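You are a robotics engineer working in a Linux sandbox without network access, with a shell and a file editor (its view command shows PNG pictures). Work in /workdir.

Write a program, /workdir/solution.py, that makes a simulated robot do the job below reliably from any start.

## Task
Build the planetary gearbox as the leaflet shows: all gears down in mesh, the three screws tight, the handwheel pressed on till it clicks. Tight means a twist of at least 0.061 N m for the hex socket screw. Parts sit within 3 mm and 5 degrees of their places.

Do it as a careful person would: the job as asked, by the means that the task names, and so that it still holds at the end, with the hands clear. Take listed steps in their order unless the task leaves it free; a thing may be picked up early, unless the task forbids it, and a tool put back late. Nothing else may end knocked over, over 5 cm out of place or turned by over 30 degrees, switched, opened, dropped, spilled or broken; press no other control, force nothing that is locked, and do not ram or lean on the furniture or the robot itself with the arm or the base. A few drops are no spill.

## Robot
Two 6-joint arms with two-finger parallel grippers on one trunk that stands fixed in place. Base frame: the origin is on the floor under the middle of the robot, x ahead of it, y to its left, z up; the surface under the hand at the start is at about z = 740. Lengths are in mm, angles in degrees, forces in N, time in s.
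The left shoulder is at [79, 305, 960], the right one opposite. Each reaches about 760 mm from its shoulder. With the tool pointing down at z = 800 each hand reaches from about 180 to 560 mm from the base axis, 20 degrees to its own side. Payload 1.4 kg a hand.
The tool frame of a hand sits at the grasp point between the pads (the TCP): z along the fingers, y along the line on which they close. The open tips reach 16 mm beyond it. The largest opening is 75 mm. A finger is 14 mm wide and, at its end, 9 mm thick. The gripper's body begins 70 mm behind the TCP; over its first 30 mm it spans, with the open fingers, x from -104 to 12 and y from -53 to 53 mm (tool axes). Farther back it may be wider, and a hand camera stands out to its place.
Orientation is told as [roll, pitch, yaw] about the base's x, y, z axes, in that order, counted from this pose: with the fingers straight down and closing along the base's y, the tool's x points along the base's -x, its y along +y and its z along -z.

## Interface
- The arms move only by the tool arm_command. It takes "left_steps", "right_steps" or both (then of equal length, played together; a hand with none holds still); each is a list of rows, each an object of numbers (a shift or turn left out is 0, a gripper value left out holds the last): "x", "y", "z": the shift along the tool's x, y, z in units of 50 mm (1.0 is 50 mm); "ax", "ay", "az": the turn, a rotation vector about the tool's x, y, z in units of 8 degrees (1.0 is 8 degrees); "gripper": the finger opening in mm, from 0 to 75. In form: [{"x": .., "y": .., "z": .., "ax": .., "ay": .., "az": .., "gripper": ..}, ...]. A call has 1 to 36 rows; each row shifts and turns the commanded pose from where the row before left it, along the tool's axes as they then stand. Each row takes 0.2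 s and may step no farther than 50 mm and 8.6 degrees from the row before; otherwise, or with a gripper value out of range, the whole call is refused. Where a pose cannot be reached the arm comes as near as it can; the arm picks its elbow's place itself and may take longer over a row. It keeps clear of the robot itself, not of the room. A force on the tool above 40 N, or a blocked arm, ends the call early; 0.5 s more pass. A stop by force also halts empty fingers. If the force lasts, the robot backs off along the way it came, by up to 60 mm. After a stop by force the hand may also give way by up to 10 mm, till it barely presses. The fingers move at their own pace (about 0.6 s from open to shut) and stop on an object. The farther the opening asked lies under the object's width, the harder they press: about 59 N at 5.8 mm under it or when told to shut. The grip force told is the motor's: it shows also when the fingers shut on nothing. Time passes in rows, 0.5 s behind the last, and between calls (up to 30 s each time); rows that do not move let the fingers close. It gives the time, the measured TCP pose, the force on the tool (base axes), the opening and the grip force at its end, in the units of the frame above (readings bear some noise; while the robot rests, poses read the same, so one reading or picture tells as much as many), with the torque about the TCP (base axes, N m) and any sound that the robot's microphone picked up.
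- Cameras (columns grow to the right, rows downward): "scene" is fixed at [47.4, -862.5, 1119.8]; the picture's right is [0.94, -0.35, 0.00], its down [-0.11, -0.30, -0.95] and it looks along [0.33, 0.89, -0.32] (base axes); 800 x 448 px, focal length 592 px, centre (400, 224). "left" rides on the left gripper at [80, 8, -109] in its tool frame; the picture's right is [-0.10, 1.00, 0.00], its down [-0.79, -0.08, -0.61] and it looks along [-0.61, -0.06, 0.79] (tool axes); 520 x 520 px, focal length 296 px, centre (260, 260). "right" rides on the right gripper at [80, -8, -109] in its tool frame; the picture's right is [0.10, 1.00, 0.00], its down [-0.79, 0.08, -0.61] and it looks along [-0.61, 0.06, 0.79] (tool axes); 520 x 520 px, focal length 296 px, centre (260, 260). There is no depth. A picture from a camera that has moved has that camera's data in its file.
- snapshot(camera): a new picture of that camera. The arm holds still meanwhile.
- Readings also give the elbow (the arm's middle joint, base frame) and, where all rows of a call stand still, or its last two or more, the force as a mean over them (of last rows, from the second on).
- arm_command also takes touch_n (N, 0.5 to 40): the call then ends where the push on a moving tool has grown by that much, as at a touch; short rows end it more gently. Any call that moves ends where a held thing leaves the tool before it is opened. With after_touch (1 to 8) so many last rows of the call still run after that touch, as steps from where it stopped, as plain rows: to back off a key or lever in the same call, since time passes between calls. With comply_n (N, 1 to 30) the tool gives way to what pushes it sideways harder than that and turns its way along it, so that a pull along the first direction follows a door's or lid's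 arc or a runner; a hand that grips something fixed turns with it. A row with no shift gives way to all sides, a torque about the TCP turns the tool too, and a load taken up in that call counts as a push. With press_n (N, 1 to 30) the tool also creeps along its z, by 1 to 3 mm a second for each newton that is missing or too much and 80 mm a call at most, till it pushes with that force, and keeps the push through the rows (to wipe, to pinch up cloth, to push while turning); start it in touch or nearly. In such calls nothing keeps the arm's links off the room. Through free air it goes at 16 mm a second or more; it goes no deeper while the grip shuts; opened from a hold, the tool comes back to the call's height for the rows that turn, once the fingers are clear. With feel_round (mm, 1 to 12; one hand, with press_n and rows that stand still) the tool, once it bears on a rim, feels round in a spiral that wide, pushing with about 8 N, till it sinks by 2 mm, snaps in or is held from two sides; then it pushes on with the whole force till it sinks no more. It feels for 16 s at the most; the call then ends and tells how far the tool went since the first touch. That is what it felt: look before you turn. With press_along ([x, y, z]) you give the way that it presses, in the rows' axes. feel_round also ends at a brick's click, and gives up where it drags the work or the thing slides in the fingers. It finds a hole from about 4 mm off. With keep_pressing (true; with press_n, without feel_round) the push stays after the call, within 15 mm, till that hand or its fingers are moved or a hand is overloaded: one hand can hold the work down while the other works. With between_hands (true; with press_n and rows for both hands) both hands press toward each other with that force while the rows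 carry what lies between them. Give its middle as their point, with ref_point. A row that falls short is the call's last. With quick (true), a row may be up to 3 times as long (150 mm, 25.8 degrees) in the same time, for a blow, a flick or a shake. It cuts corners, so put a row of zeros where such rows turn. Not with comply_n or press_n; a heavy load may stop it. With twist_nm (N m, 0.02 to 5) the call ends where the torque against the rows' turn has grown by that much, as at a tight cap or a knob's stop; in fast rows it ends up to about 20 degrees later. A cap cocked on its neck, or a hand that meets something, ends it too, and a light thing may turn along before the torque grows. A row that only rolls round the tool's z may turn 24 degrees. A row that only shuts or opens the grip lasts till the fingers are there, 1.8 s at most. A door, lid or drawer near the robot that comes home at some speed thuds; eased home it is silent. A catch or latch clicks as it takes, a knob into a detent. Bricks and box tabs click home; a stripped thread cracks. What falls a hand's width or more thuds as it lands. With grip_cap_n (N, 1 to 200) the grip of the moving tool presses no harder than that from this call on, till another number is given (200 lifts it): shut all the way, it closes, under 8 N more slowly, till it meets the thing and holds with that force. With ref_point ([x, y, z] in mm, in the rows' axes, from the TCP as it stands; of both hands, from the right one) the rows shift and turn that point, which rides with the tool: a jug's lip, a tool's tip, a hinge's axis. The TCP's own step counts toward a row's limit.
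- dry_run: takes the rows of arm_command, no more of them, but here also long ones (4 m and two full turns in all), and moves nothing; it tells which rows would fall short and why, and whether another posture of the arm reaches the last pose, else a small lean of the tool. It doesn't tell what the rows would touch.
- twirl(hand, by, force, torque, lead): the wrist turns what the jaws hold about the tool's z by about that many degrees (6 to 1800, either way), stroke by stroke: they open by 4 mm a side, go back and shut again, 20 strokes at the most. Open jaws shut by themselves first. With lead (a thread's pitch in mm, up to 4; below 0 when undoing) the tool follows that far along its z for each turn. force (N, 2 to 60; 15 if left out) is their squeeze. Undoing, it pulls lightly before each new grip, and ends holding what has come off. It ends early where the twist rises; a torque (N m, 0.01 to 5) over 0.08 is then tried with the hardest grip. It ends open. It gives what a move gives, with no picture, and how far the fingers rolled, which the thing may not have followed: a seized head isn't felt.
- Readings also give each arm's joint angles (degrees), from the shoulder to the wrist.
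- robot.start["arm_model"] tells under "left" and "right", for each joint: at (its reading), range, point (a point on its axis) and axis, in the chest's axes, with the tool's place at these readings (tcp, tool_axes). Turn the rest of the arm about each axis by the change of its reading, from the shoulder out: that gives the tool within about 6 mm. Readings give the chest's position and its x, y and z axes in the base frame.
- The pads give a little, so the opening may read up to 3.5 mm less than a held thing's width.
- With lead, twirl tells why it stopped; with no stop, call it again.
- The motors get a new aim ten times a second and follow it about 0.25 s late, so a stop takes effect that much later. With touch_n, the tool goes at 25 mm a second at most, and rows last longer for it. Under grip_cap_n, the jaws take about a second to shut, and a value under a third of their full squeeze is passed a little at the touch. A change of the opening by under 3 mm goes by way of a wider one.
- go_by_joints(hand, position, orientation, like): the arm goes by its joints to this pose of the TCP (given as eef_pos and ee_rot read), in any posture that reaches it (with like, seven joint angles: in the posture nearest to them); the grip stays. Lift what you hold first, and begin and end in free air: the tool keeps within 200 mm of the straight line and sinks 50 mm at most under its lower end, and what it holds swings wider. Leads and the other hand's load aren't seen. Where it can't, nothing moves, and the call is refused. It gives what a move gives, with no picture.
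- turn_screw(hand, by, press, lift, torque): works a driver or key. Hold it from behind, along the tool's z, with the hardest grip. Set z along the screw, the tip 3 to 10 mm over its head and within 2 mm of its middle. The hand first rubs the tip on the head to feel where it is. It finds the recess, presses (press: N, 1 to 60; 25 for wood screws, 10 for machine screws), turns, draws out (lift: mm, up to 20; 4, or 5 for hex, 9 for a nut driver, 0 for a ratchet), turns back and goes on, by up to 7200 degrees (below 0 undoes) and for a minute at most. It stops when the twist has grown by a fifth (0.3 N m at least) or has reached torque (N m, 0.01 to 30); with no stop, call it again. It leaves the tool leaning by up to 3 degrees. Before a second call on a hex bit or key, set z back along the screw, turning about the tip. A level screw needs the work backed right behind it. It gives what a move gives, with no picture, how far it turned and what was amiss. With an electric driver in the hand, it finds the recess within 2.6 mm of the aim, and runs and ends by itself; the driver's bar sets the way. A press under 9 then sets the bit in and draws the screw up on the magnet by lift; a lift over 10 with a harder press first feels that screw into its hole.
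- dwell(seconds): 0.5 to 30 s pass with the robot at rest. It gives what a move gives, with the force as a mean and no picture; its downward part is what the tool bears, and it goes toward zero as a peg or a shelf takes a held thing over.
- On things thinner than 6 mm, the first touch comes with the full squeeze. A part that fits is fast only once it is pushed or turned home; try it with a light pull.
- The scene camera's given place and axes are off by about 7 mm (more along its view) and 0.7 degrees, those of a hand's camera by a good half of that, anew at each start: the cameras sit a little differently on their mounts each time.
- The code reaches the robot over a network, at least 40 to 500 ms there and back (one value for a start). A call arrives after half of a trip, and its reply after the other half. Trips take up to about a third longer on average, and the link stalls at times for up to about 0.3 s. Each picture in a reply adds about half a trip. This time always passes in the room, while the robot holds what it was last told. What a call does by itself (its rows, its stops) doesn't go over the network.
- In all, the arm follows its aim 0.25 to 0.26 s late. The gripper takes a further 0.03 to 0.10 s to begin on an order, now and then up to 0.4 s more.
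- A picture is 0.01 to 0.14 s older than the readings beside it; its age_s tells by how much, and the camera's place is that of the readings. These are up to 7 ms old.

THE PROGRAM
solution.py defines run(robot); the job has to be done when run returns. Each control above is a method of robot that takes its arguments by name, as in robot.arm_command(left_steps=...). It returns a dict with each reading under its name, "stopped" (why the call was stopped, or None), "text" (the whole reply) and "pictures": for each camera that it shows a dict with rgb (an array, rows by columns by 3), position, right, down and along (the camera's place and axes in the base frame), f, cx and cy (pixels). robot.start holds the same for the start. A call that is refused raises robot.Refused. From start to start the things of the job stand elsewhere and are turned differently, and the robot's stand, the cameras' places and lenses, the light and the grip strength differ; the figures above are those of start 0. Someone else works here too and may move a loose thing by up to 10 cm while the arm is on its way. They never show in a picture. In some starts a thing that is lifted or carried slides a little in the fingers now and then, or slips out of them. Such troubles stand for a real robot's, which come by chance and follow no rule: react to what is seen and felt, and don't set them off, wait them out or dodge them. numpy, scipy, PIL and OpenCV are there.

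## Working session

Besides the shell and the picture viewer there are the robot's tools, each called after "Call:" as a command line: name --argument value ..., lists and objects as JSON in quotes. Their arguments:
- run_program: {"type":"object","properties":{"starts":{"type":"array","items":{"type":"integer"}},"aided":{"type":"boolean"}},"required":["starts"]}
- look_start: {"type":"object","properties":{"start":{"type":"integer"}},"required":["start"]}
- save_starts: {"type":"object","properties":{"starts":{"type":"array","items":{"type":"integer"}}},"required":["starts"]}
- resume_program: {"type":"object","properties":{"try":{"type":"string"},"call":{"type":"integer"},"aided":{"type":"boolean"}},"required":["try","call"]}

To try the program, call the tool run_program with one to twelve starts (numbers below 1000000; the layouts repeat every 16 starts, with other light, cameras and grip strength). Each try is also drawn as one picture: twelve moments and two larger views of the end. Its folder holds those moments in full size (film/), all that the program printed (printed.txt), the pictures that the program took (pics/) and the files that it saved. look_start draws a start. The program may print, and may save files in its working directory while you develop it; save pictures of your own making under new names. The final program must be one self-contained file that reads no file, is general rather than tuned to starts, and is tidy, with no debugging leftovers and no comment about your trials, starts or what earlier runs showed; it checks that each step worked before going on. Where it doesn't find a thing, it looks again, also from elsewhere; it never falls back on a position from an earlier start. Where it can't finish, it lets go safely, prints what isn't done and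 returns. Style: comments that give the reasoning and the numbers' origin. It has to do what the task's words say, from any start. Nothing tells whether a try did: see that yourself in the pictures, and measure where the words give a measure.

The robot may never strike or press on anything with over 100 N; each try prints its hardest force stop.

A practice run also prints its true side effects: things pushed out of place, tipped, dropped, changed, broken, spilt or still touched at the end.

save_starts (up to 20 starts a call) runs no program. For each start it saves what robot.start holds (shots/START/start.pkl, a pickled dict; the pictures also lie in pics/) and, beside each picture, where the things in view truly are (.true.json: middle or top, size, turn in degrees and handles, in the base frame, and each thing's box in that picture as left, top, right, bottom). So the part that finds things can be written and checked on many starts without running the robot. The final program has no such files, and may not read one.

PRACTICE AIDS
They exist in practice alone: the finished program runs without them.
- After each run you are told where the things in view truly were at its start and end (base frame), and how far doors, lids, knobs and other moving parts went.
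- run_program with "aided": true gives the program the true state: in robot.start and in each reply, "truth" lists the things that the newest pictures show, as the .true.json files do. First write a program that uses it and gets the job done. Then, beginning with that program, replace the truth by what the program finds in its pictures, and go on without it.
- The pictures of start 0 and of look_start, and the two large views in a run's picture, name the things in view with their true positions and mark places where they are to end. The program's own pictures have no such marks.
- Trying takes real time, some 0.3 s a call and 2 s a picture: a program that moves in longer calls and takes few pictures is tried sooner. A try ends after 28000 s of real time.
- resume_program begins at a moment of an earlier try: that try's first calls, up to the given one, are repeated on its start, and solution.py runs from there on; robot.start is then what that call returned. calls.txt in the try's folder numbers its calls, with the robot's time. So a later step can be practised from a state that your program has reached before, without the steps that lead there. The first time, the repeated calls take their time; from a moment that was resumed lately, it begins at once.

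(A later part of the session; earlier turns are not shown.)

```bash
cd /workdir; cat src/10_head.py src/20_view.py
```

```text
"""Build the planetary gearbox with two soft arms and their hand cameras."""
from functools import lru_cache
from itertools import groupby, product

import cv2
import numpy as np
from scipy.ndimage import map_coordinates
from scipy.optimize import least_squares
from scipy.spatial.transform import Rotation

TABLE = 740.0                   # height of the bench, from the robot's description
UP = np.array([0.0, 0.0, 1.0])
TIP = 16.0                      # the fingertips lie this far beyond the TCP


class Trouble(Exception):
    """A step did not work; the text says which."""


# ---------------------------------------------------------------- geometry

def about(axis, degrees):
    """Rotation matrix about x, y or z (0, 1, 2); for an array of angles, one matrix each."""
    c, s = np.cos(np.radians(degrees)), np.sin(np.radians(degrees))
    i, j = (axis + 1) % 3, (axis + 2) % 3
    R = np.zeros(np.shape(degrees) + (3, 3))
    R[..., axis, axis], R[..., i, i], R[..., j, j], R[..., i, j], R[..., j, i] = 1, c, c, -s, s
    return R


def rx(degrees):
    return about(0, degrees)


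def ry(degrees):
    return about(1, degrees)


def rz(degrees):
    return about(2, degrees)


def turn(vector):
    """Rotation matrix of a rotation vector in degrees."""
    return cv2.Rodrigues(np.radians(np.asarray(vector, float)))[0]


def turn_vector(matrix):
    return Rotation.from_matrix(matrix).as_rotvec(degrees=True)


DOWN = np.diag([-1.0, 1.0, -1.0])       # tool axes at roll = pitch = yaw = 0


def tool_axes(yaw, lean=0.0):
    """Tool axes with a level closing line; a lean above 0 points the fingers away from the camera."""
    return rz(yaw) @ ry(-lean) @ DOWN


def wrap(angle, period=360.0):
    return (angle + period / 2) % period - period / 2


def heading(vector):
    return np.degrees(np.arctan2(vector[1], vector[0]))


def polar(radius, angle, z=0.0):
    angle = np.radians(angle)
    return np.stack(np.broadcast_arrays(radius * np.cos(angle), radius * np.sin(angle), z), -1)


def circle(radius, z=0.0, count=48):
    return polar(radius, np.arange(count) * 360.0 / count, z)


def flat(vector):
    """Length of the level part of a vector."""
    return float(np.hypot(vector[0], vector[1]))


def slant(axes):
    """Degrees by which a part's own z is off the vertical."""
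    return float(np.degrees(np.arccos(np.clip(axes[2, 2], -1, 1))))


class Pose:
    """Place and axes (columns) of a tool, a camera or a part."""

    def __init__(self, place, axes=np.eye(3)):
        self.p = np.array(place, float)
        self.R = np.array(axes, float)

    def __matmul__(self, other):
        return Pose(self.at(other.p), self.R @ other.R)

    def at(self, points):
        return np.asarray(points, float) @ self.R.T + self.p

    def inverse(self):
        return Pose(-self.R.T @ self.p, self.R.T)

    def moved(self, shift, rotation=(0, 0, 0)):
        """Shifted, and turned about its own origin; both along the outer axes."""
        return Pose(self.p + shift, turn(rotation) @ self.R)

    @property
    def yaw(self):
        return heading(self.R[:, 0])


# -------------------------------------------------------------- kinematics
# Link lengths taken from robot.start["arm_model"]; they give the read pose within 0.2 mm.
SHOULDER_OUT, UPPER_ARM, FOREARM, FOREARM_SIDE, WRIST = 20.2, 264.0, 245.0, 60.0, 73.8
TCP_FROM_WRIST = np.array([44.1, 0.0, 166.6])
# The joints' ranges; the elbow is kept from stretching fully, where it has no hold on the reach.
LOWEST = np.array([-148.0, -88.0, 24.0, -88.0, 2.0, -118.0])
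HIGHEST = np.array([173.0, 118.0, 175.0, 88.0, 178.0, 118.0])


def shoulder(side):
    """Where the first axis passes the shoulder's height; side is 1 for right, -1 for left."""
    return np.array([60.0, -300.0 * side, 960.0])


def forward(q, side):
    """The tool's pose at these joint angles; rows of angles give rows of places and axes."""
    q = np.transpose(q)
    R = rz(side * q[0])
    p = shoulder(side) + R @ [SHOULDER_OUT, 0, 0]
    for angle, link in ((q[1], [0, 0, UPPER_ARM]), (q[2], [-FOREARM_SIDE, 0, FOREARM]), (q[3], [0, 0, WRIST])):
        R = R @ ry(angle)
        p = p + R @ link
    R = R @ rx(side * (q[4] - 90)) @ rz(side * q[5])
    return Pose(p + R @ TCP_FROM_WRIST, R)


def inverse(pose, side):
    """Elbow-up joint angles for a tool pose, or None beyond reach."""
    wrist = pose.p - pose.R @ TCP_FROM_WRIST - shoulder(side)
    swing = heading(wrist)
    wrist, rest = rz(-swing) @ wrist, rz(-swing) @ pose.R
    pitch = np.degrees(np.arctan2(rest[0, 2], rest[2, 2])) % 360
    rest = ry(-pitch) @ rest
    sway = np.degrees(np.arctan2(-rest[1, 2], rest[2, 2]))
    roll = heading((rx(-sway) @ rest)[:, 0])
    x, _, z = wrist - [SHOULDER_OUT, 0, 0] - ry(pitch) @ [0, 0, WRIST]
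    forearm = np.hypot(FOREARM, FOREARM_SIDE)
    cosine = (x * x + z * z - UPPER_ARM ** 2 - forearm ** 2) / (2 * UPPER_ARM * forearm)
    if abs(cosine) > 1:
        return None
    bend = np.arccos(cosine)
    upper = np.degrees(np.arctan2(x, z) - np.arctan2(forearm * np.sin(bend), UPPER_ARM + forearm * cosine))
    elbow = np.degrees(bend + np.arctan2(FOREARM_SIDE, FOREARM))
    return np.array([side * swing, upper, elbow, pitch - upper - elbow, 90 + side * sway, side * roll])


def leeway(q):
    """Degrees left to the nearest end of a joint's range."""
    return -90.0 if q is None else float(min(np.min(q - LOWEST), np.min(HIGHEST - q)))


# ---------------------------------------------------------------- pictures

def camera_mount(side):
    """The hand camera in the tool frame as the description gives it (axes: right, down, along)."""
    axes = np.array([[0.0975 * side, 0.9952, 0.0], [-0.787, 0.077 * side, -0.612], [-0.6092, 0.0597 * side, 0.7908]])
    return Pose([80.0, -8.0 * side, -109.0], Rotation.from_matrix(axes.T).as_matrix())


# A finger's outline as its camera sees it: x, distance from the pad's face, z (measured in pictures).
FINGER_OUTLINE = np.array([[-20.61, 0.15, -1.23], [-4.64, 0.0, 15.72], [5.51, 0.09, 16.0],
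                           [6.07, 2.66, 16.86], [6.18, 7.56, -10.99], [6.49, 10.21, -18.13]])
FINGER_ROOT = np.array([[7.0, 25.0, -53.0], [7.0, 0.0, -66.0], [-100.0, 0.0, -66.0], [-62.0, 0.0, -38.0]])
BODY_EDGE = np.array([[9.0, -66.0, -54.0], [9.0, 66.0, -54.0], [25.0, 50.0, -125.0], [25.0, -50.0, -125.0]])


def blur(image, sigma):
    return cv2.GaussianBlur(image, (0, 0), sigma)


def ramp(value, low, high):
    """0 at low, 1 at high, straight in between."""
    return np.clip((value - low) / (high - low), 0, 1)


def sample(image, pixels):
    return map_coordinates(image, [pixels[..., 1], pixels[..., 0]], order=1, mode="constant", cval=np.nan)


def edge_search(image, pixels, normals, reach):
    """The steepest rise in brightness along each normal: where it is, and how steep."""
    steps = np.arange(-reach - 1, reach + 1.01, 0.5)
    profile = sample(image, pixels[:, None] + normals[:, None] * steps[:, None])
    rise = profile[:, 2:] - profile[:, :-2]
    outside = np.isnan(rise).any(1)
    rise, steps = np.nan_to_num(rise), steps[1:-1]
    best = np.clip(np.argmax(rise, 1), 1, len(steps) - 2)
    a, b, c = (rise[np.arange(len(best)), best + k] for k in (-1, 0, 1))
    offset = steps[best] + 0.5 * np.clip(0.5 * (a - c) / np.minimum(a - 2 * b + c, -1e-6), -1, 1)
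    return pixels + normals * offset[:, None], np.where(outside, 0, b)


def peak(scores):
    """Column, row (with fractions) and height of the highest score."""
    row, column = np.unravel_index(np.argmax(scores[1:-1, 1:-1]), scores[1:-1, 1:-1].shape)
    row, column = row + 1, column + 1

    def vertex(a, b, c):
        return float(np.clip(0.5 * (a - c) / min(a - 2 * b + c, -1e-9), -1, 1))
    return (column + vertex(*scores[row, column - 1:column + 2]),
            row + vertex(*scores[row - 1:row + 2, column]), float(scores[row, column]))


class View:
    """A hand camera's picture. Its pose comes from the joint readings and the hand's calibration."""

    def __init__(self, hand, picture):
        self.hand = hand
        self.rgb = picture["rgb"] * hand.gains
        self.size = np.array(self.rgb.shape[1::-1])
        self.focal = picture["f"]
        self.centre = np.array([picture["cx"], picture["cy"]]) - 0.5        # pixel centres count from 0
        axes = Rotation.from_matrix(np.array([picture[key] for key in ("right", "down", "along")]).T)
        told = Pose(picture["position"], axes.as_matrix())
        self.q = inverse(told @ camera_mount(hand.side).inverse(), hand.side)
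        self.q[0] -= hand.play
        self.opening = hand.opening
        self.tints, self.sighted = {}, {}
        self.update()

    def balance(self, gains):
        self.rgb, self.tints = self.rgb * gains, {}

    def tinted(self, tint):
        if tint not in self.tints:
            self.tints[tint] = tint(self.rgb).astype(np.float32)
        return self.tints[tint]

    def update(self):
        """Take over the hand's present calibration."""
        self.tool = self.hand.true_pose(self.q)
        self.camera = self.tool @ self.hand.mount
        self.free = np.ones(self.rgb.shape[:2], np.uint8)
        self.blank(self.free, self.tool.at(BODY_EDGE))
        for sign in (1, -1):
            finger = (np.vstack([FINGER_OUTLINE, FINGER_ROOT]) + [0, self.opening / 2, 0]) * [1, sign, 1]
            self.blank(self.free, self.tool.at(finger[:6]))
            self.blank(self.free, self.tool.at(finger[[0, 4, 5, 6, 7, 8, 9]]))
        self.free = cv2.erode(self.free, np.ones((5, 5), np.uint8))

    def project(self, points, camera=None):
        camera = camera or self.camera
        local = (np.asarray(points, float) - camera.p) @ camera.R
        return local[..., :2] / np.maximum(local[..., 2:], 1.0) * self.focal + self.centre

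    def locate(self, pixels, z):
        """Where the rays through these pixels meet the level plane at height z."""
        offsets = (np.asarray(pixels, float) - self.centre) / self.focal
        rays = np.concatenate([offsets, np.ones_like(offsets[..., :1])], -1) @ self.camera.R.T
        return self.camera.p + rays * ((z - self.camera.p[2]) / np.minimum(rays[..., 2:], -1e-3))

    def scale(self, point):
        """Pixels per mm at a point."""
        return self.focal / max((point - self.camera.p) @ self.camera.R[:, 2], 1.0)

    def blank(self, mask, points):
        """Clear the mask behind the convex hull of the points."""
        pixels = np.clip(self.project(points), -4000, 4000)
        cv2.fillConvexPoly(mask, cv2.convexHull(np.rint(pixels).astype(np.int32)), 0)

    def free_of(self, solids):
        """The part of the picture that neither the gripper nor one of these convex solids hides."""
        mask = self.free.copy()
        for points in solids:
            self.blank(mask, points)
        return mask

    def shows(self, points, mask=None):
        mask = self.free if mask is None else mask
        return np.nan_to_num(sample(mask.astype(np.float32), self.project(np.atleast_2d(points)))) > 0.99

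    def from_above(self, image, pose, half, step):
        """The picture as it falls on the x-y plane of a pose; columns go along x, rows along y."""
        ticks = np.arange(-round(half / step), round(half / step) + 1) * step
        x, y = np.meshgrid(ticks, ticks)
        pixels = self.project(pose.at(np.dstack([x, y, 0 * x]))).astype(np.float32)
        return cv2.remap(image, pixels[..., 0], pixels[..., 1], cv2.INTER_LINEAR)

    def find_pattern(self, image, pose, pattern, reach, step):
        """Best place, within reach of a pose and in its plane, for a pattern sampled at this step."""
        patch = self.from_above(image, pose, len(pattern) // 2 * step + reach, step)
        scores = cv2.matchTemplate(patch, pattern, cv2.TM_CCOEFF_NORMED)
        column, row, score = peak(np.nan_to_num(scores))
        middle = (len(scores) - 1) / 2
        return pose.at([(column - middle) * step, (row - middle) * step, 0]), score


def ring_pattern(levels, half, step, soft=0.5):
    """Concentric rings: levels is a list of (outer radius, brightness), from the inside out."""
    ticks = np.arange(-round(half / step), round(half / step) + 1) * step
    radius = np.hypot(*np.meshgrid(ticks, ticks))
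    pattern = np.full(radius.shape, float(levels[0][1]))
    for (edge, inner), (_, outer) in zip(levels, levels[1:]):
        pattern += (outer - inner) * ramp(radius, edge - soft / 2, edge + soft / 2)
    return pattern.astype(np.float32)


# ---------------------------------------------------------------- the base
# Measured in pictures: a disc of 132 x 10 mm with a bevelled edge, three hollow posts 30 mm from
# its middle that end 28 mm above the bench. The base's own frame lies on the bench, x through a post.
DISC_RADIUS, DISC_TOP, POST_CIRCLE, POST_TOP = 66.0, 10.0, 30.0, 28.0
POST_ANGLES = (0.0, 120.0, 240.0)
DISC_RIMS = np.vstack([circle(65.9, 0, 120), circle(65.9, 9.2, 120), circle(65.1, DISC_TOP, 120)])
POST_PATTERN = ring_pattern([(2.1, 0.3), (3.4, 1), (99, 0)], 4.35, 0.15)


def outline(view, pose, points):
    """The points on the outline of a convex part, their pixels, and the outward normals there."""
    pixels = view.project(pose.at(points))
    order = cv2.convexHull(pixels.astype(np.float32), returnPoints=False)[:, 0]
    pixels = pixels[order]
    along = np.roll(pixels, -1, 0) - pixels
    along /= np.maximum(np.linalg.norm(along, axis=1, keepdims=True), 1e-9)
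    along += np.roll(along, 1, 0)
    normals = along[:, ::-1] * [1, -1] / np.maximum(np.linalg.norm(along, axis=1, keepdims=True), 1e-9)
    return points[order], pixels, normals * np.sign(np.sum(normals * (pixels - pixels.mean(0))))


def post_tops(view, base, mask):
    """The bright rings on top of the posts that show: (point on the base, pixel) each."""
    grey = view.rgb[..., :2].mean(2)
    found = []
    for angle in POST_ANGLES:
        top = polar(POST_CIRCLE, angle, POST_TOP - 0.6)         # the light catches their bevels
        if view.shows(base.at(top + circle(4.0, 0, 8)), mask).all():
            place, score = view.find_pattern(grey, base @ Pose(top), POST_PATTERN, 2.1, 0.15)
            if score > 0.45:
                found.append((top, view.project(place)))
    return found


def base_yaw(view, base, mask):
    """The turn of the base at which bright rings lie where its posts should begin and end."""
    step, angles, along = 0.5, np.arange(0, 360.0, 0.5), 0
    for z, levels in ((POST_TOP, [(2.1, 0.3), (3.4, 1), (99, 0)]), (DISC_TOP, [(4, 0.5), (6, 1), (99, 0)])):
        patch = view.from_above(view.rgb[..., :2].mean(2), base @ Pose([0, 0, z]), 43, step)
        scores = cv2.matchTemplate(patch, ring_pattern(levels, levels[1][0] + 1.5, step), cv2.TM_CCOEFF_NORMED)
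        rings = polar(POST_CIRCLE, angles, z)
        scores = sample(cv2.dilate(scores, np.ones((5, 5))), rings[:, :2] / step + (len(scores) - 1) / 2)
        along = along + scores * view.shows(base.at(rings), mask)
    return angles[np.argmax(blur(np.tile(along.reshape(3, -1).sum(0), 3)[None], 3)[0, 240:480])]


def fit_base(view, base, hidden=(), doubt=4.0, tilt_doubt=0.3, posts=True, find_yaw=False):
    """The base's pose in this view, from its grey rim against the wood and from its posts.

    doubt is how far off (mm) the given pose may be. None when the picture does not bear it out.
    """
    mask = cv2.erode(view.free_of(hidden), np.ones((5, 5), np.uint8))
    reds = blur(view.rgb[..., 0] - 0.8 * view.rgb[..., 2], 0.6)         # wood stays redder even in shadow
    warmth = blur(view.rgb[..., 0] - view.rgb[..., 2], 1.2)
    reaches = [2, 2]
    while reaches[0] < doubt * view.scale(base.p):
        reaches.insert(0, reaches[0] * 1.6)
    guess, tops = base, []
    for count, reach in enumerate(reaches):
        points, pixels, normals = outline(view, base, DISC_RIMS)
        edges, rise = edge_search(warmth if reach > 4 else reds, pixels, normals, reach)
        # Only an edge with the base's grey inside and wood outside is its rim.
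        cool, warm = (np.nan_to_num(sample(warmth, edges + k * normals)) for k in (-3, 3))
        good = view.shows(base.at(points), mask) & (rise > 0) & (warm > cool + 0.23 * np.abs(warm) + 3)
        if good.sum() < 20:
            return None
        good &= rise > 0.3 * np.median(rise[good])
        if posts and count == len(reaches) - 1:
            if find_yaw:
                return fit_base(view, base @ Pose([0, 0, 0], rz(base_yaw(view, base, mask))), hidden, 2, tilt_doubt)
            tops = post_tops(view, base, mask)

        def misfit(x):
            pose = base.moved(x[:3], x[3:])
            rim = np.sum((view.project(pose.at(points[good])) - edges[good]) * normals[good], 1)
            marks = [2 * (view.project(pose.at(top)) - pixel) for top, pixel in tops]
            expected = [*pose.R[:2, 2] * 57.3 / tilt_doubt, (pose.p[2] - guess.p[2]) / doubt,
                        x[5] / (5 if tops else 0.01)]
            return np.concatenate([rim, *marks, np.array(expected) * reach / 4])

        def loss(squares):
            """Stray edges count little; what is expected of the pose always counts in full."""
            grown = 1 + np.where(np.arange(len(squares)) < len(squares) - 4, squares, 0)
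            return np.array([np.where(grown > 1, np.log(grown), squares), 1 / grown, (grown > 1) * -1 / grown ** 2])
        fit = least_squares(misfit, np.zeros(6), loss=loss, f_scale=reach / 5)
        base = base.moved(fit.x[:3], fit.x[3:])
    close = np.abs(fit.fun[:good.sum()]) < 0.6
    if close.sum() < max(20, 0.6 * good.sum()):
        return None
    base.rim_points, base.posts_seen = int(close.sum()), len(tops)
    return base


def spot_base(view, near=None, reach=260, laden=False):
    """Middle of the grey disc in a view, and how well it stands out from the wood."""
    r, b = view.rgb[..., 0] + 8, view.rgb[..., 2] + 8
    inside = view.tinted(wood) == 0 if laden else (b > 0.82 * r) & (r < 1.1 * np.percentile(r, 75))
    signs = np.where(inside, 1.0, -1.0).astype(np.float32) * view.free
    if near is None:
        near = view.locate(view.centre - [0, 90], TABLE)
    plane, step = Pose([near[0], near[1], TABLE + DISC_TOP]), 3.0
    pattern = ring_pattern([(60, 1), (71, 0), (86, -1.5), (999, 0)], 87, step)
    scores = cv2.matchTemplate(view.from_above(signs, plane, 87 + reach, step), pattern, cv2.TM_CCORR)
    column, row, score = peak(scores / np.abs(pattern).sum())
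    middle = (len(scores) - 1) / 2
    return plane.at([(column - middle) * step, (row - middle) * step, -DISC_TOP]), score


# ------------------------------------------------------------- calibration

def finger_points(opening):
    """Points along both fingers' outlines in the tool frame, and the outline's direction at each."""
    points, directions = [], []
    for sign in (1, -1):
        corners = (FINGER_OUTLINE + [0, opening / 2, 0]) * [1, sign, 1]
        for start, end, count in zip(corners, corners[1:], (10, 6, 2, 10, 6)):
            shares = np.linspace(0.2, 0.8, count) if count > 2 else np.array([0.4, 0.6])
            points.append(start + shares[:, None] * (end - start))
            directions.append(np.tile(sign * (end - start), (count, 1)))
    return np.vstack(points), np.vstack(directions)


def finger_edges(views):
    """Where the open fingers' outlines lie in these views of one hand: points, pixels and normals.

    The fingers keep their place in the picture while the bench goes by, so the median picture shows
    them dark on an even ground.
    """
    view = views[0]
    image = blur(np.median([v.rgb[..., 0] for v in views], 0).astype(np.float32), 0.7)
    points, directions = finger_points(np.mean([v.opening for v in views]))
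    mount = camera_mount(view.hand.side)
    along = view.project(points + 0.01 * directions, mount) - view.project(points, mount)
    normals = along[:, ::-1] * [1, -1] / np.linalg.norm(along, axis=1, keepdims=True)
    coarse = blur(np.log(image + 10), 2)
    ticks = np.arange(-14, 14.1, 2)                 # the mounts differ by up to about 10 mm
    shifts = np.stack(np.meshgrid(ticks, ticks, ticks), -1).reshape(-1, 3)
    pixels = view.project(points - shifts[:, None], mount)
    contrast = np.mean(sample(coarse, pixels + 2.5 * normals) - sample(coarse, pixels - 2.5 * normals), 1)
    shift = shifts[np.nanargmax(contrast)]
    for reach in (5, 3, 2):
        edges, rise = edge_search(image, view.project(points - shift, mount), normals, reach)
        good = rise > 0.3 * np.median(rise)
        shift = least_squares(lambda x: np.sum((view.project(points - x, mount) - edges) * normals, 1)[good],
                              shift, loss="soft_l1", f_scale=0.3).x
    return points[good], edges[good], normals[good]


def calibrate(hands, base, marks=()):
    """Fit each arm's joint offsets and camera mount, and the base's place, to all that was seen.

    marks holds, for each part that several views show, a list of (view, point on the part).
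    The expected spreads: joint readings 1.5 degrees, mounts 4 mm and 0.3 degrees (from the
    description); play in the joints leaves 1 mm and 0.2 degrees in each sighting.
    """
    spread = np.tile([1.5] * 6 + [4.0] * 3 + [0.3] * 3, len(hands))
    shown = [(k, view, point) for k, mark in enumerate(marks) for view, point in mark]
    member = np.array([k for k, _, _ in shown], int)
    rays = np.array([view.camera.inverse().at(point) for _, view, point in shown]).reshape(-1, 3)
    heights = np.array([point[2] for _, _, point in shown])
    angles = np.array([view.q for _, view, _ in shown]).reshape(-1, 6)
    sides = np.array([view.hand.side for _, view, _ in shown])
    doubts = 1.0 + (np.linalg.norm(rays, axis=1) / 300) ** 3

    def cameras(hand, q):
        tools = forward(q + hand.offsets, hand.side)
        return tools.p + tools.R @ hand.mount.p, tools.R @ hand.mount.R

    def unpack(x):
        for k, hand in enumerate(hands):
            own = x[3 + 12 * k:15 + 12 * k]
            hand.offsets, hand.mount = own[:6], camera_mount(hand.side).moved(own[6:9], own[9:])
        return base.moved([x[0], x[1], 0], [0, 0, x[2]])

    def misfit(x):
        moved = unpack(x)
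        errors, places = [x[:3] / 100, x[3:] / spread], np.zeros((len(shown), 2))
        for hand in hands:
            view, (points, edges, normals) = hand.fingers
            errors.append(np.sum((view.project(points, hand.mount) - edges) * normals, 1) / 0.5)
            if hand.sightings:
                eyes, axes = cameras(hand, np.array([q for q, _ in hand.sightings]))
                offsets = np.array([seen.p for _, seen in hand.sightings])
                R = moved.R.T @ axes @ np.array([seen.R for _, seen in hand.sightings])
                turned = np.column_stack([R[:, :2, 2] * 57.3, wrap(heading(R[:, :, 0].T), 120)])
                weights = np.minimum(1.0, 200 / np.linalg.norm(offsets, axis=1, keepdims=True))
                errors += [(eyes + np.einsum("nij,nj->ni", axes, offsets) - moved.p) * weights, turned / 0.2 * weights]
            own = sides == hand.side
            eyes, axes = cameras(hand, angles[own])
            along = np.einsum("nij,nj->ni", axes, rays[own])
            places[own] = (eyes + along * ((heights[own] - eyes[:, 2]) / along[:, 2])[:, None])[:, :2]
        for column in places.T:
            means = np.bincount(member, column / doubts ** 2) / np.bincount(member, 1 / doubts ** 2)
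            errors.append((column - means[member]) / doubts)
        return np.concatenate([error.ravel() for error in errors])
    fit = least_squares(misfit, np.zeros(3 + len(spread)), loss="soft_l1", f_scale=1.5, ftol=1e-5)
    return unpack(fit.x)
```

```bash
cd /workdir; cat src/30_parts.py
```

```text
# ---------------------------------------------------------------- the parts
# Sizes were measured in close pictures. A part's own frame lies in the middle of its underside;
# its x goes through a tooth (through a gap of the ring, along an arm of the keeper).

def disc(radius, x=0.0, y=0.0):
    return circle(radius, 0, 40)[:, :2] + [x, y]


def box(x0, x1, y0, y1):
    return np.array([[x0, y0], [x1, y0], [x1, y1], [x0, y1]], float)


def toothed(count, flank):
    """Outline of a gear; flank lists (radius, half width) from a tooth's foot to its tip."""
    radii, widths = np.array(flank, float).T
    angles = np.degrees(widths / radii)
    angles = np.concatenate([-angles, angles[::-1]]) + np.arange(count)[:, None] * 360.0 / count
    return polar(np.concatenate([radii, radii[::-1]]), angles)[..., :2].reshape(-1, 2)


def three_arms(length, half_width, hub):
    end = polar(half_width, np.arange(-90, 91, 45.0))[:, :2] + [length - half_width, 0]
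    root = np.degrees(np.arcsin(half_width / hub))
    arm = np.vstack([end, polar(hub, np.linspace(root, 120 - root, 3))[:, :2]])
    return np.vstack([arm @ rz(angle)[:2, :2].T for angle in POST_ANGLES])


def channels(rgb, sigma=0.6):
    return np.moveaxis(blur(rgb, sigma) + 6, -1, 0)


def blue(rgb):
    r, g, b = channels(rgb)
    return np.maximum(b - 0.7 * r - 0.5 * g, 0)


def yellow(rgb):
    r, g, b = channels(rgb)
    return np.maximum(np.minimum(g, 1.8 * r - g) - 1.2 * b, 0) * ramp(g / r, 0.64, 0.74) * ramp(b / g, 0.6, 0.46)


def orange(rgb):
    r, g, b = channels(rgb)
    return np.maximum(r - 0.9 * g - 0.6 * b, 0) * ramp(g / r, 0.8, 0.7) * ramp(b / g, 0.9, 0.75)


def red(rgb):
    r, g, b = channels(rgb)
    return np.maximum(r - 1.2 * g, 0) * ramp(r / g, 1.25, 1.45) * ramp(b / g, 0.65, 0.8)


def white(rgb):
    r, g, b = channels(rgb)
    return np.maximum(np.minimum(r, 3 * b - 2 * r), 0)


def bright(rgb):
    return np.log(channels(rgb, 0.4).mean(0) / 6)


def dark(rgb):
    """How much darker a spot is than what lies round it."""
    r = channels(rgb, 0.4)[0]
    return 1 - r / cv2.morphologyEx(blur(r, 1.0), cv2.MORPH_CLOSE, np.ones((25, 25), np.uint8))


@lru_cache(maxsize=None)
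def evened(tint):
    """A tint against its strongest value nearby, which takes out the fingers' shadows."""
    def even(rgb):
        image = tint(rgb).astype(np.float32)
        return image / (blur(cv2.dilate(image, np.ones((9, 9), np.uint8)), 2.2) + 6)
    return tint if tint in (bright, dark) else even


class Kind:
    """A kind of part: a stack of prisms (bottom, top, outlines, shade of the side, shade of the top)."""

    def __init__(self, name, count, tint, layers, period=0.0, margin=3.0, fine=0.25):
        self.name, self.count, self.tint, self.layers = name, count, tint, layers
        self.period = period            # the turn after which it looks the same; 0 if it is round
        self.margin, self.fine = margin, fine
        self.height = max(layer[1] for layer in layers)
        self.middle = (self.height + min(layer[0] for layer in layers)) / 2
        self.radius = max(np.linalg.norm(np.vstack(layer[2]), axis=1).max() for layer in layers)

    def hull(self, pose, grown=0.0):
        rims = [circle(np.linalg.norm(np.vstack(outlines), axis=1).max() + grown, z, 16)
                for bottom, top, outlines, _, _ in self.layers for z in (0 if bottom == top else bottom, top)]
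        return pose.at(np.vstack(rims))

    def solids(self, pose, grown=0.0):
        """Convex solids that together cover the part; the ring and the keeper leave room to look past them."""
        if self.radius < 30:
            return [self.hull(pose, grown)]
        if self.period < 120:
            pieces = [np.vstack([polar(r, a + np.array([0, 10, 20])) for r in (46 - grown, 57.5 + grown)])
                      for a in range(0, 360, 20)]
        else:
            arm = np.column_stack([box(-5, 54 + grown, -10 - grown, 10 + grown), np.zeros(4)])
            pieces = [arm @ rz(angle).T for angle in POST_ANGLES]
        return [pose.at(np.vstack([piece, piece + UP * self.height])) for piece in pieces]

    def draw(self, eye, yaw, half, step):
        """The part's tops, its sides and its surroundings, as a camera at eye casts them on the plane at mid-height."""
        size = 2 * round(half / step) + 1
        canvas = np.zeros((2 * size, 2 * size, 3), np.uint8)
        slope = flat(eye) / max(eye[2] - self.height, 1.0)
        for bottom, top, outlines, side, face in self.layers:
            outlines = [points @ rz(yaw)[:2, :2].T for points in outlines]
            for z in np.linspace(bottom, top, 1 + int(np.ceil((top - bottom) * slope / max(step, 0.5)))):
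                grow = (eye[2] - self.height / 2) / (eye[2] - z)
                cast = [np.rint((((points - eye[:2]) * grow + eye[:2]) * 2 / step + size - 0.5) * 16).astype(np.int32)
                        for points in outlines]
                cv2.fillPoly(canvas, cast, (int(250 * face), 0, 1) if z == top else (0, int(250 * side), 1), shift=4)
        shades = cv2.resize(canvas[..., :2].astype(np.float32) / 250, (size, size), interpolation=cv2.INTER_AREA)
        support = cv2.distanceTransform(1 - canvas[::2, ::2, 2], cv2.DIST_L2, 3) <= self.margin / step
        return shades, support.astype(np.float32)

    def match(self, view, image, mask, pose, reach, step, yaws, gain=1.0):
        """The best of the poses near this one, by correlation over what is not hidden.

        How bright the sides are against the tops depends on the light: gain is the factor on the
        sides' shade, and the result tells in .gain which one would have fitted best.
        """
        eye = pose.inverse().at(view.camera.p)
        plane = pose @ Pose([0, 0, self.height / 2])
        half = self.radius + self.margin + 1 + self.height / 2 * min(flat(eye) / max(eye[2] - self.height, 1), 3)
        wide = (round(half / step) + round(reach / step) + 1) * step
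        patch = view.from_above(image, plane, wide, step)
        seen = (view.from_above(mask, plane, wide, step) > 0.99).astype(np.float32)
        patch = patch * seen / max(float((patch * seen).max()), 1e-6)

        def total(a, b):
            return cv2.matchTemplate(a, b, cv2.TM_CCORR)
        results = []
        for yaw in yaws:
            faces, support = self.draw(eye, yaw, half, step)
            faces = blur(faces, 0.9 / view.scale(pose.p) / step)
            shades = (faces[..., 0] + gain * faces[..., 1]) * support
            n, both = total(seen, support) + 1e-3, total(patch, shades)
            found, wanted = total(patch, support), total(seen, shades)
            spread = (total(patch * patch, support) - found ** 2 / n) * (total(seen, shades ** 2) - wanted ** 2 / n)
            share = wanted / shades.sum()
            scores = (both - found * wanted / n) / np.sqrt(np.maximum(spread, 0) + (0.004 * n) ** 2) * (share > 0.2)
            column, row, score = peak(scores)
            results.append((score, column, row, share[round(row), round(column)], yaw, faces, support))
        best = int(np.argmax([result[0] for result in results]))
        score, column, row, share, yaw, faces, support = results[best]
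        if 0 < best < len(yaws) - 1:
            a, c = results[best - 1][0], results[best + 1][0]
            yaw += (yaws[1] - yaws[0]) * 0.5 * (a - c) / min(a - 2 * score + c, -1e-9)
        window = np.s_[round(row):round(row) + len(support), round(column):round(column) + len(support)]
        used = seen[window] * support > 0
        tops, sides, _ = np.linalg.lstsq(np.column_stack([faces[used], support[used]]), patch[window][used], rcond=None)[0]
        middle = (len(scores) - 1) / 2
        pose = pose @ Pose([(column - middle) * step, (row - middle) * step, 0], rz(yaw))
        pose.score, pose.share, pose.gain = score, float(share), float(np.clip(sides / max(tops, 1e-3), 0.3, 2.2))
        return pose

    def fit(self, view, pose, reach=6.0, hidden=(), any_yaw=True, coarse=False):
        """The part's pose in a view, sought in the plane of the given one; with .score and visible .share."""
        image, mask = view.tinted(evened(self.tint)), view.free_of(hidden).astype(np.float32)
        step = max(0.8 / view.scale(pose.p), self.radius / 60, reach / 60)
        count = int(np.ceil(np.radians(self.period) * self.radius / max(2 * step, 1.2))) if any_yaw else 0
        count = min(count, 20)
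        yaws = np.arange(count) * self.period / count if count > 1 else [0.0]
        pose = self.match(view, image, mask, pose, reach, step, yaws)
        if coarse:
            return pose
        notch = self.period / count if count > 1 else min(self.period / 6, 3.0)
        for spread in (notch, 0, notch / 2):
            pose = self.match(view, image, mask, pose, max(2 * step, 1.0), self.fine,
                              [-spread, 0, spread] if spread else [0.0], pose.gain)
        return pose


def gear(count, flank, end, height, side, more=()):
    """The layers of a gear. Its teeth taper over 2.5 mm at both faces, from this flank to that at the end."""
    between = (np.array(flank) + end) / 2
    levels = (0, 1.2, 2.5, height - 2.5, height - 1.2, height)
    return [(bottom, top, [*more, toothed(count, shape)], side, 1)
            for bottom, top, shape in zip(levels, levels[1:], (end, between, flank, between, end))]


PLANET = Kind("planet", 3, blue, gear(18, [(15.4, 1.7), (18, 1.35), (19.6, 0.7)], [(15.4, 1.3), (17.4, 0.6), (18.9, 0.3)],
                                      14, 0.5, [disc(7)]), period=20)
SUN = Kind("sun gear", 1, yellow, gear(12, [(9.4, 1.5), (12, 1.35), (13.6, 0.65)], [(9.4, 1.2), (11.4, 0.6), (12.9, 0.3)], 14, 0.9)
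           + [(14, 26, [disc(4.8)], 0.9, 1), (26, 38, [disc(4)], 0.9, 1)], period=30)
RING = Kind("ring gear", 1, orange, gear(48, [(46.4, 2.3), (48, 1.75), (50.5, 0.85)], [(47.1, 2.7), (48.6, 2.4), (50.5, 1.2)],
                                         15, 0.5, [disc(57)]), period=7.5, fine=0.4)
KEEPER = Kind("keeper", 1, white, [
    (0, 8, [three_arms(54, 8, 13.5), disc(5.4)] + [disc(2.75, *polar(30, a)[:2]) for a in POST_ANGLES], 0.5, 1)],
    period=120, fine=0.3)
HANDWHEEL = Kind("handwheel", 1, red, [(0, 13, [disc(16.5)], 0.7, 1), (13, 16, [disc(15.5)], 0.7, 1)])
# A bearing's steel mirrors its surroundings; the dark seal between its rings is what shows steadily.
BEARING = Kind("bearing", 3, bright, [(7, 7, [disc(11), disc(4.2)], 1, 1), (6.6, 6.6, [disc(9.25), disc(6)], 0.2, 0.2)],
               margin=0, fine=0.2)
SCREW = Kind("screw", 3, dark, [(0, 0.7, [disc(1.6)], 1, 1), (0.7, 1.4, [disc(2.1)], 1, 1), (1.4, 10, [disc(2.5)], 1, 1),
                                (10, 14.5, [disc(4.1)], 1, 1), (14.5, 15, [disc(3.7)], 1, 1)], fine=0.2)
# A screw that has fallen over rests on its head's edge and its tip, which points along x and 11.5 degrees down.
LYING = Kind("lying screw", 0, dark, [
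    (max(z - half, 0), z + half, [box(x0, x1, -width, width)], 1, 1)
    for x0, x1, z, radius in ((-7.1, -2.4, 4.6, 4.2), (-2.4, 2, 3.7, 2.5), (2, 6.2, 2.85, 2.5), (6.2, 7.5, 2.3, 1.9))
    for half, width in radius * np.array([[0.97, 0.35], [0.72, 0.72], [0.35, 0.97]])], period=360, fine=0.2)
STOOD_UP = Pose([7.5, 0, 2.2], ry(-78.5))       # the frame of the standing screw in that of the lying one
PARTS = (BEARING, SUN, PLANET, RING, KEEPER, SCREW, HANDWHEEL)

# The board that carries the bearings and the key's holder; its frame lies on the bench under the key.
BOARD_SIDES = (-57, 39, -33, 176)
BOARD_TOP, PEG_SHOULDER, PEG_TOP, HOLDER_TOP, HANDLE_BOTTOM, HANDLE_TOP = 12.0, 18.0, 23.0, 60.0, 108.0, 135.0
PEGS = [(15.0, 55.0 + 46 * k) for k in range(3)]
HANDLE = Kind("key", 1, red, [(0, HANDLE_TOP - HANDLE_BOTTOM, [box(-36, 36, -10, 10)], 0.7, 1)], period=180, fine=1.0)
BOARD = Kind("board", 1, dark, [
    (0, BOARD_TOP, [box(*BOARD_SIDES)], 1, 0),
    (BOARD_TOP, BOARD_TOP, [disc(2.8, -31, 75 + 38 * k) for k in range(3)], 1, 1),
    (BOARD_TOP, PEG_SHOULDER, [disc(6, *peg) for peg in PEGS], 0.8, 0.8),
    (PEG_SHOULDER, PEG_TOP, [disc(3.5, *peg) for peg in PEGS], 0.8, 0.8),
    (BOARD_TOP, HOLDER_TOP, [disc(10.5)], 0.7, 0.7)], period=360, fine=1.0)


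WOOD = np.array([155.0, 135.0, 96.0])       # the bench's colour, as a mean over many cameras and lights


def wood(rgb):
    r, g, b = channels(rgb, 1.0)
    return (b < 0.86 * g) & (b > 0.42 * g) & (g > 0.72 * r) & (g < r)


def wood_gains(views):
    """The factors on a camera's channels that give the bench its usual colour."""
    pixels = np.vstack([view.rgb[view.tinted(wood) * view.free > 0] for view in views] + [[WOOD]])
    return (WOOD / np.median(pixels, 0)).astype(np.float32)


def wood_level(view):
    """How bright the bench is in this picture."""
    return float(np.median(np.append(view.rgb[..., 0][view.tinted(wood) > 0], 150)))


def blobs(mask):
    """Middle, area and longest extent (pixels) of each patch in a mask."""
    _, _, stats, middles = cv2.connectedComponentsWithStats(mask.astype(np.uint8))
    return zip(middles[1:], stats[1:, 4], stats[1:, 2:4].max(1))


def hunches(view, kind, z):
    """Places where a patch of the right colour and size suggests a part that stands at height z."""
    image = view.tinted(kind.tint) * view.free
    if kind is BEARING:
        r, _, b = channels(view.rgb)
        steel = ((b > 0.8 * r) & (r > 60)).astype(np.uint8)
        mask = cv2.morphologyEx(steel, cv2.MORPH_CLOSE, np.ones((5, 5))) * view.free
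    elif kind is SCREW:
        mask = (image > 0.55) & (view.tinted(white) < 60)
    elif kind is KEEPER:
        mask = image > 0.7 * wood_level(view)
    else:
        mask = image > 12
    for middle, area, extent in blobs(mask):
        place = view.locate(middle, z + kind.height / 2)
        size = view.scale(place) * np.hypot(2 * kind.radius, kind.height)
        if 0.4 * size < extent < 1.7 * size and area > 0.03 * size ** 2 and flat(place - view.camera.p) < 620:
            yield Pose([place[0], place[1], z])


def ground(view, kind, pose):
    """The share of wood in what lies round a part, and how bright that is against the bench."""
    around = pose.at(np.vstack([circle(kind.radius + gap, 0) for gap in (6, 12)]))
    pixels = view.project(around[view.shows(around, view.free_of([kind.hull(pose, 2)]))])
    if len(pixels) < 9:
        return 0.0, 1.0
    return np.mean(sample(view.tinted(wood), pixels)), np.median(sample(view.rgb[..., 0], pixels)) / wood_level(view)


def sightings(view, kind, z):
    """The parts of one kind that a view shows, roughly, if they stand at height z."""
    if kind not in view.sighted:
        view.sighted[kind] = []
        for guess in hunches(view, kind, z):
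            if kind is HANDLE or ground(view, kind, guess)[0] > 0.4:        # the leaflet's drawings are on white
                pose = kind.fit(view, guess, 0.8 * kind.radius + 2, coarse=True)
                if pose.score > (0.52 if kind is SCREW else 0.6) and pose.share > 0.45:     # a screw may be lying
                    weight = (pose.score - 0.5) * pose.share * min(view.scale(pose.p), 1.0)
                    view.sighted[kind].append((view.project(pose.at([0, 0, kind.middle])), pose, weight))
    found = []
    for pixel, first, weight in view.sighted[kind]:         # the calibration may have changed since
        pose = Pose(view.locate(pixel, z + kind.middle) - UP * kind.middle, first.R)
        pose.view, pose.share, pose.weight = view, first.share, weight
        found.append(pose)
    return found


def agree(poses, within):
    """Merge sightings of the same thing; those that most pictures bear out come first."""
    groups = []
    for pose in sorted(poses, key=lambda pose: -pose.weight):
        group = next((group for group in groups if flat(group[0].p - pose.p) < within), None)
        if group is None:
            groups.append([pose])
        else:
            group.append(pose)
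    merged = []
    for group in groups:
        weights = np.array([pose.weight for pose in group])
        pose = Pose(np.average([pose.p for pose in group], 0, weights ** 2), group[0].R)
        pose.weight, pose.group = weights.sum(), group
        merged.append(pose)
    return sorted(merged, key=lambda pose: -pose.weight)


def judge_screw(views, place, hidden, believed=SCREW):
    """Whether a dark spot is more like a standing or a lying screw in all the nearest views: kind and pose."""
    views = [view for view in views if view.shows(SCREW.hull(place), view.free_of(hidden)).mean() > 0.4]
    views = sorted(views, key=lambda view: -view.scale(place.p))[:6]

    def trial(kind, yaw):
        fits = [kind.fit(view, Pose(place.p, rz(yaw)), 7, hidden, any_yaw=False, coarse=True) for view in views]
        shares = [fit.share ** 2 for fit in fits] + [0.03]
        pose = Pose(np.average([fit.p for fit in fits] + [place.p], 0, shares), rz(yaw))
        pose.score = np.average([fit.score for fit in fits] + [0], weights=shares) - 0.04 * (kind is not believed)
        return kind, pose
    options = [trial(LYING, yaw) for yaw in range(0, 360, 24)]
    best = max(options, key=lambda option: option[1].score)[1]
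    options += [trial(LYING, best.yaw + step) for step in (-12, -6, 6, 12)] + [trial(SCREW, 0)]
    kind, pose = max(options, key=lambda option: option[1].score)
    # Knots look much like screws, and so do the slots in the pale plywood of other kits.
    paleness = np.median([ground(view, kind, pose)[1] for view in views] + [1])
    pose.weight = 0.01 + ramp(pose.score, 0.6, 0.95) ** 2 * ramp(paleness, 1.22, 1.08)
    note("   judged", kind.name, pose.p, pose.yaw, pose.score, max(o[1].score for o in options if o[0] is not kind), paleness, len(views))
    return kind, pose
```

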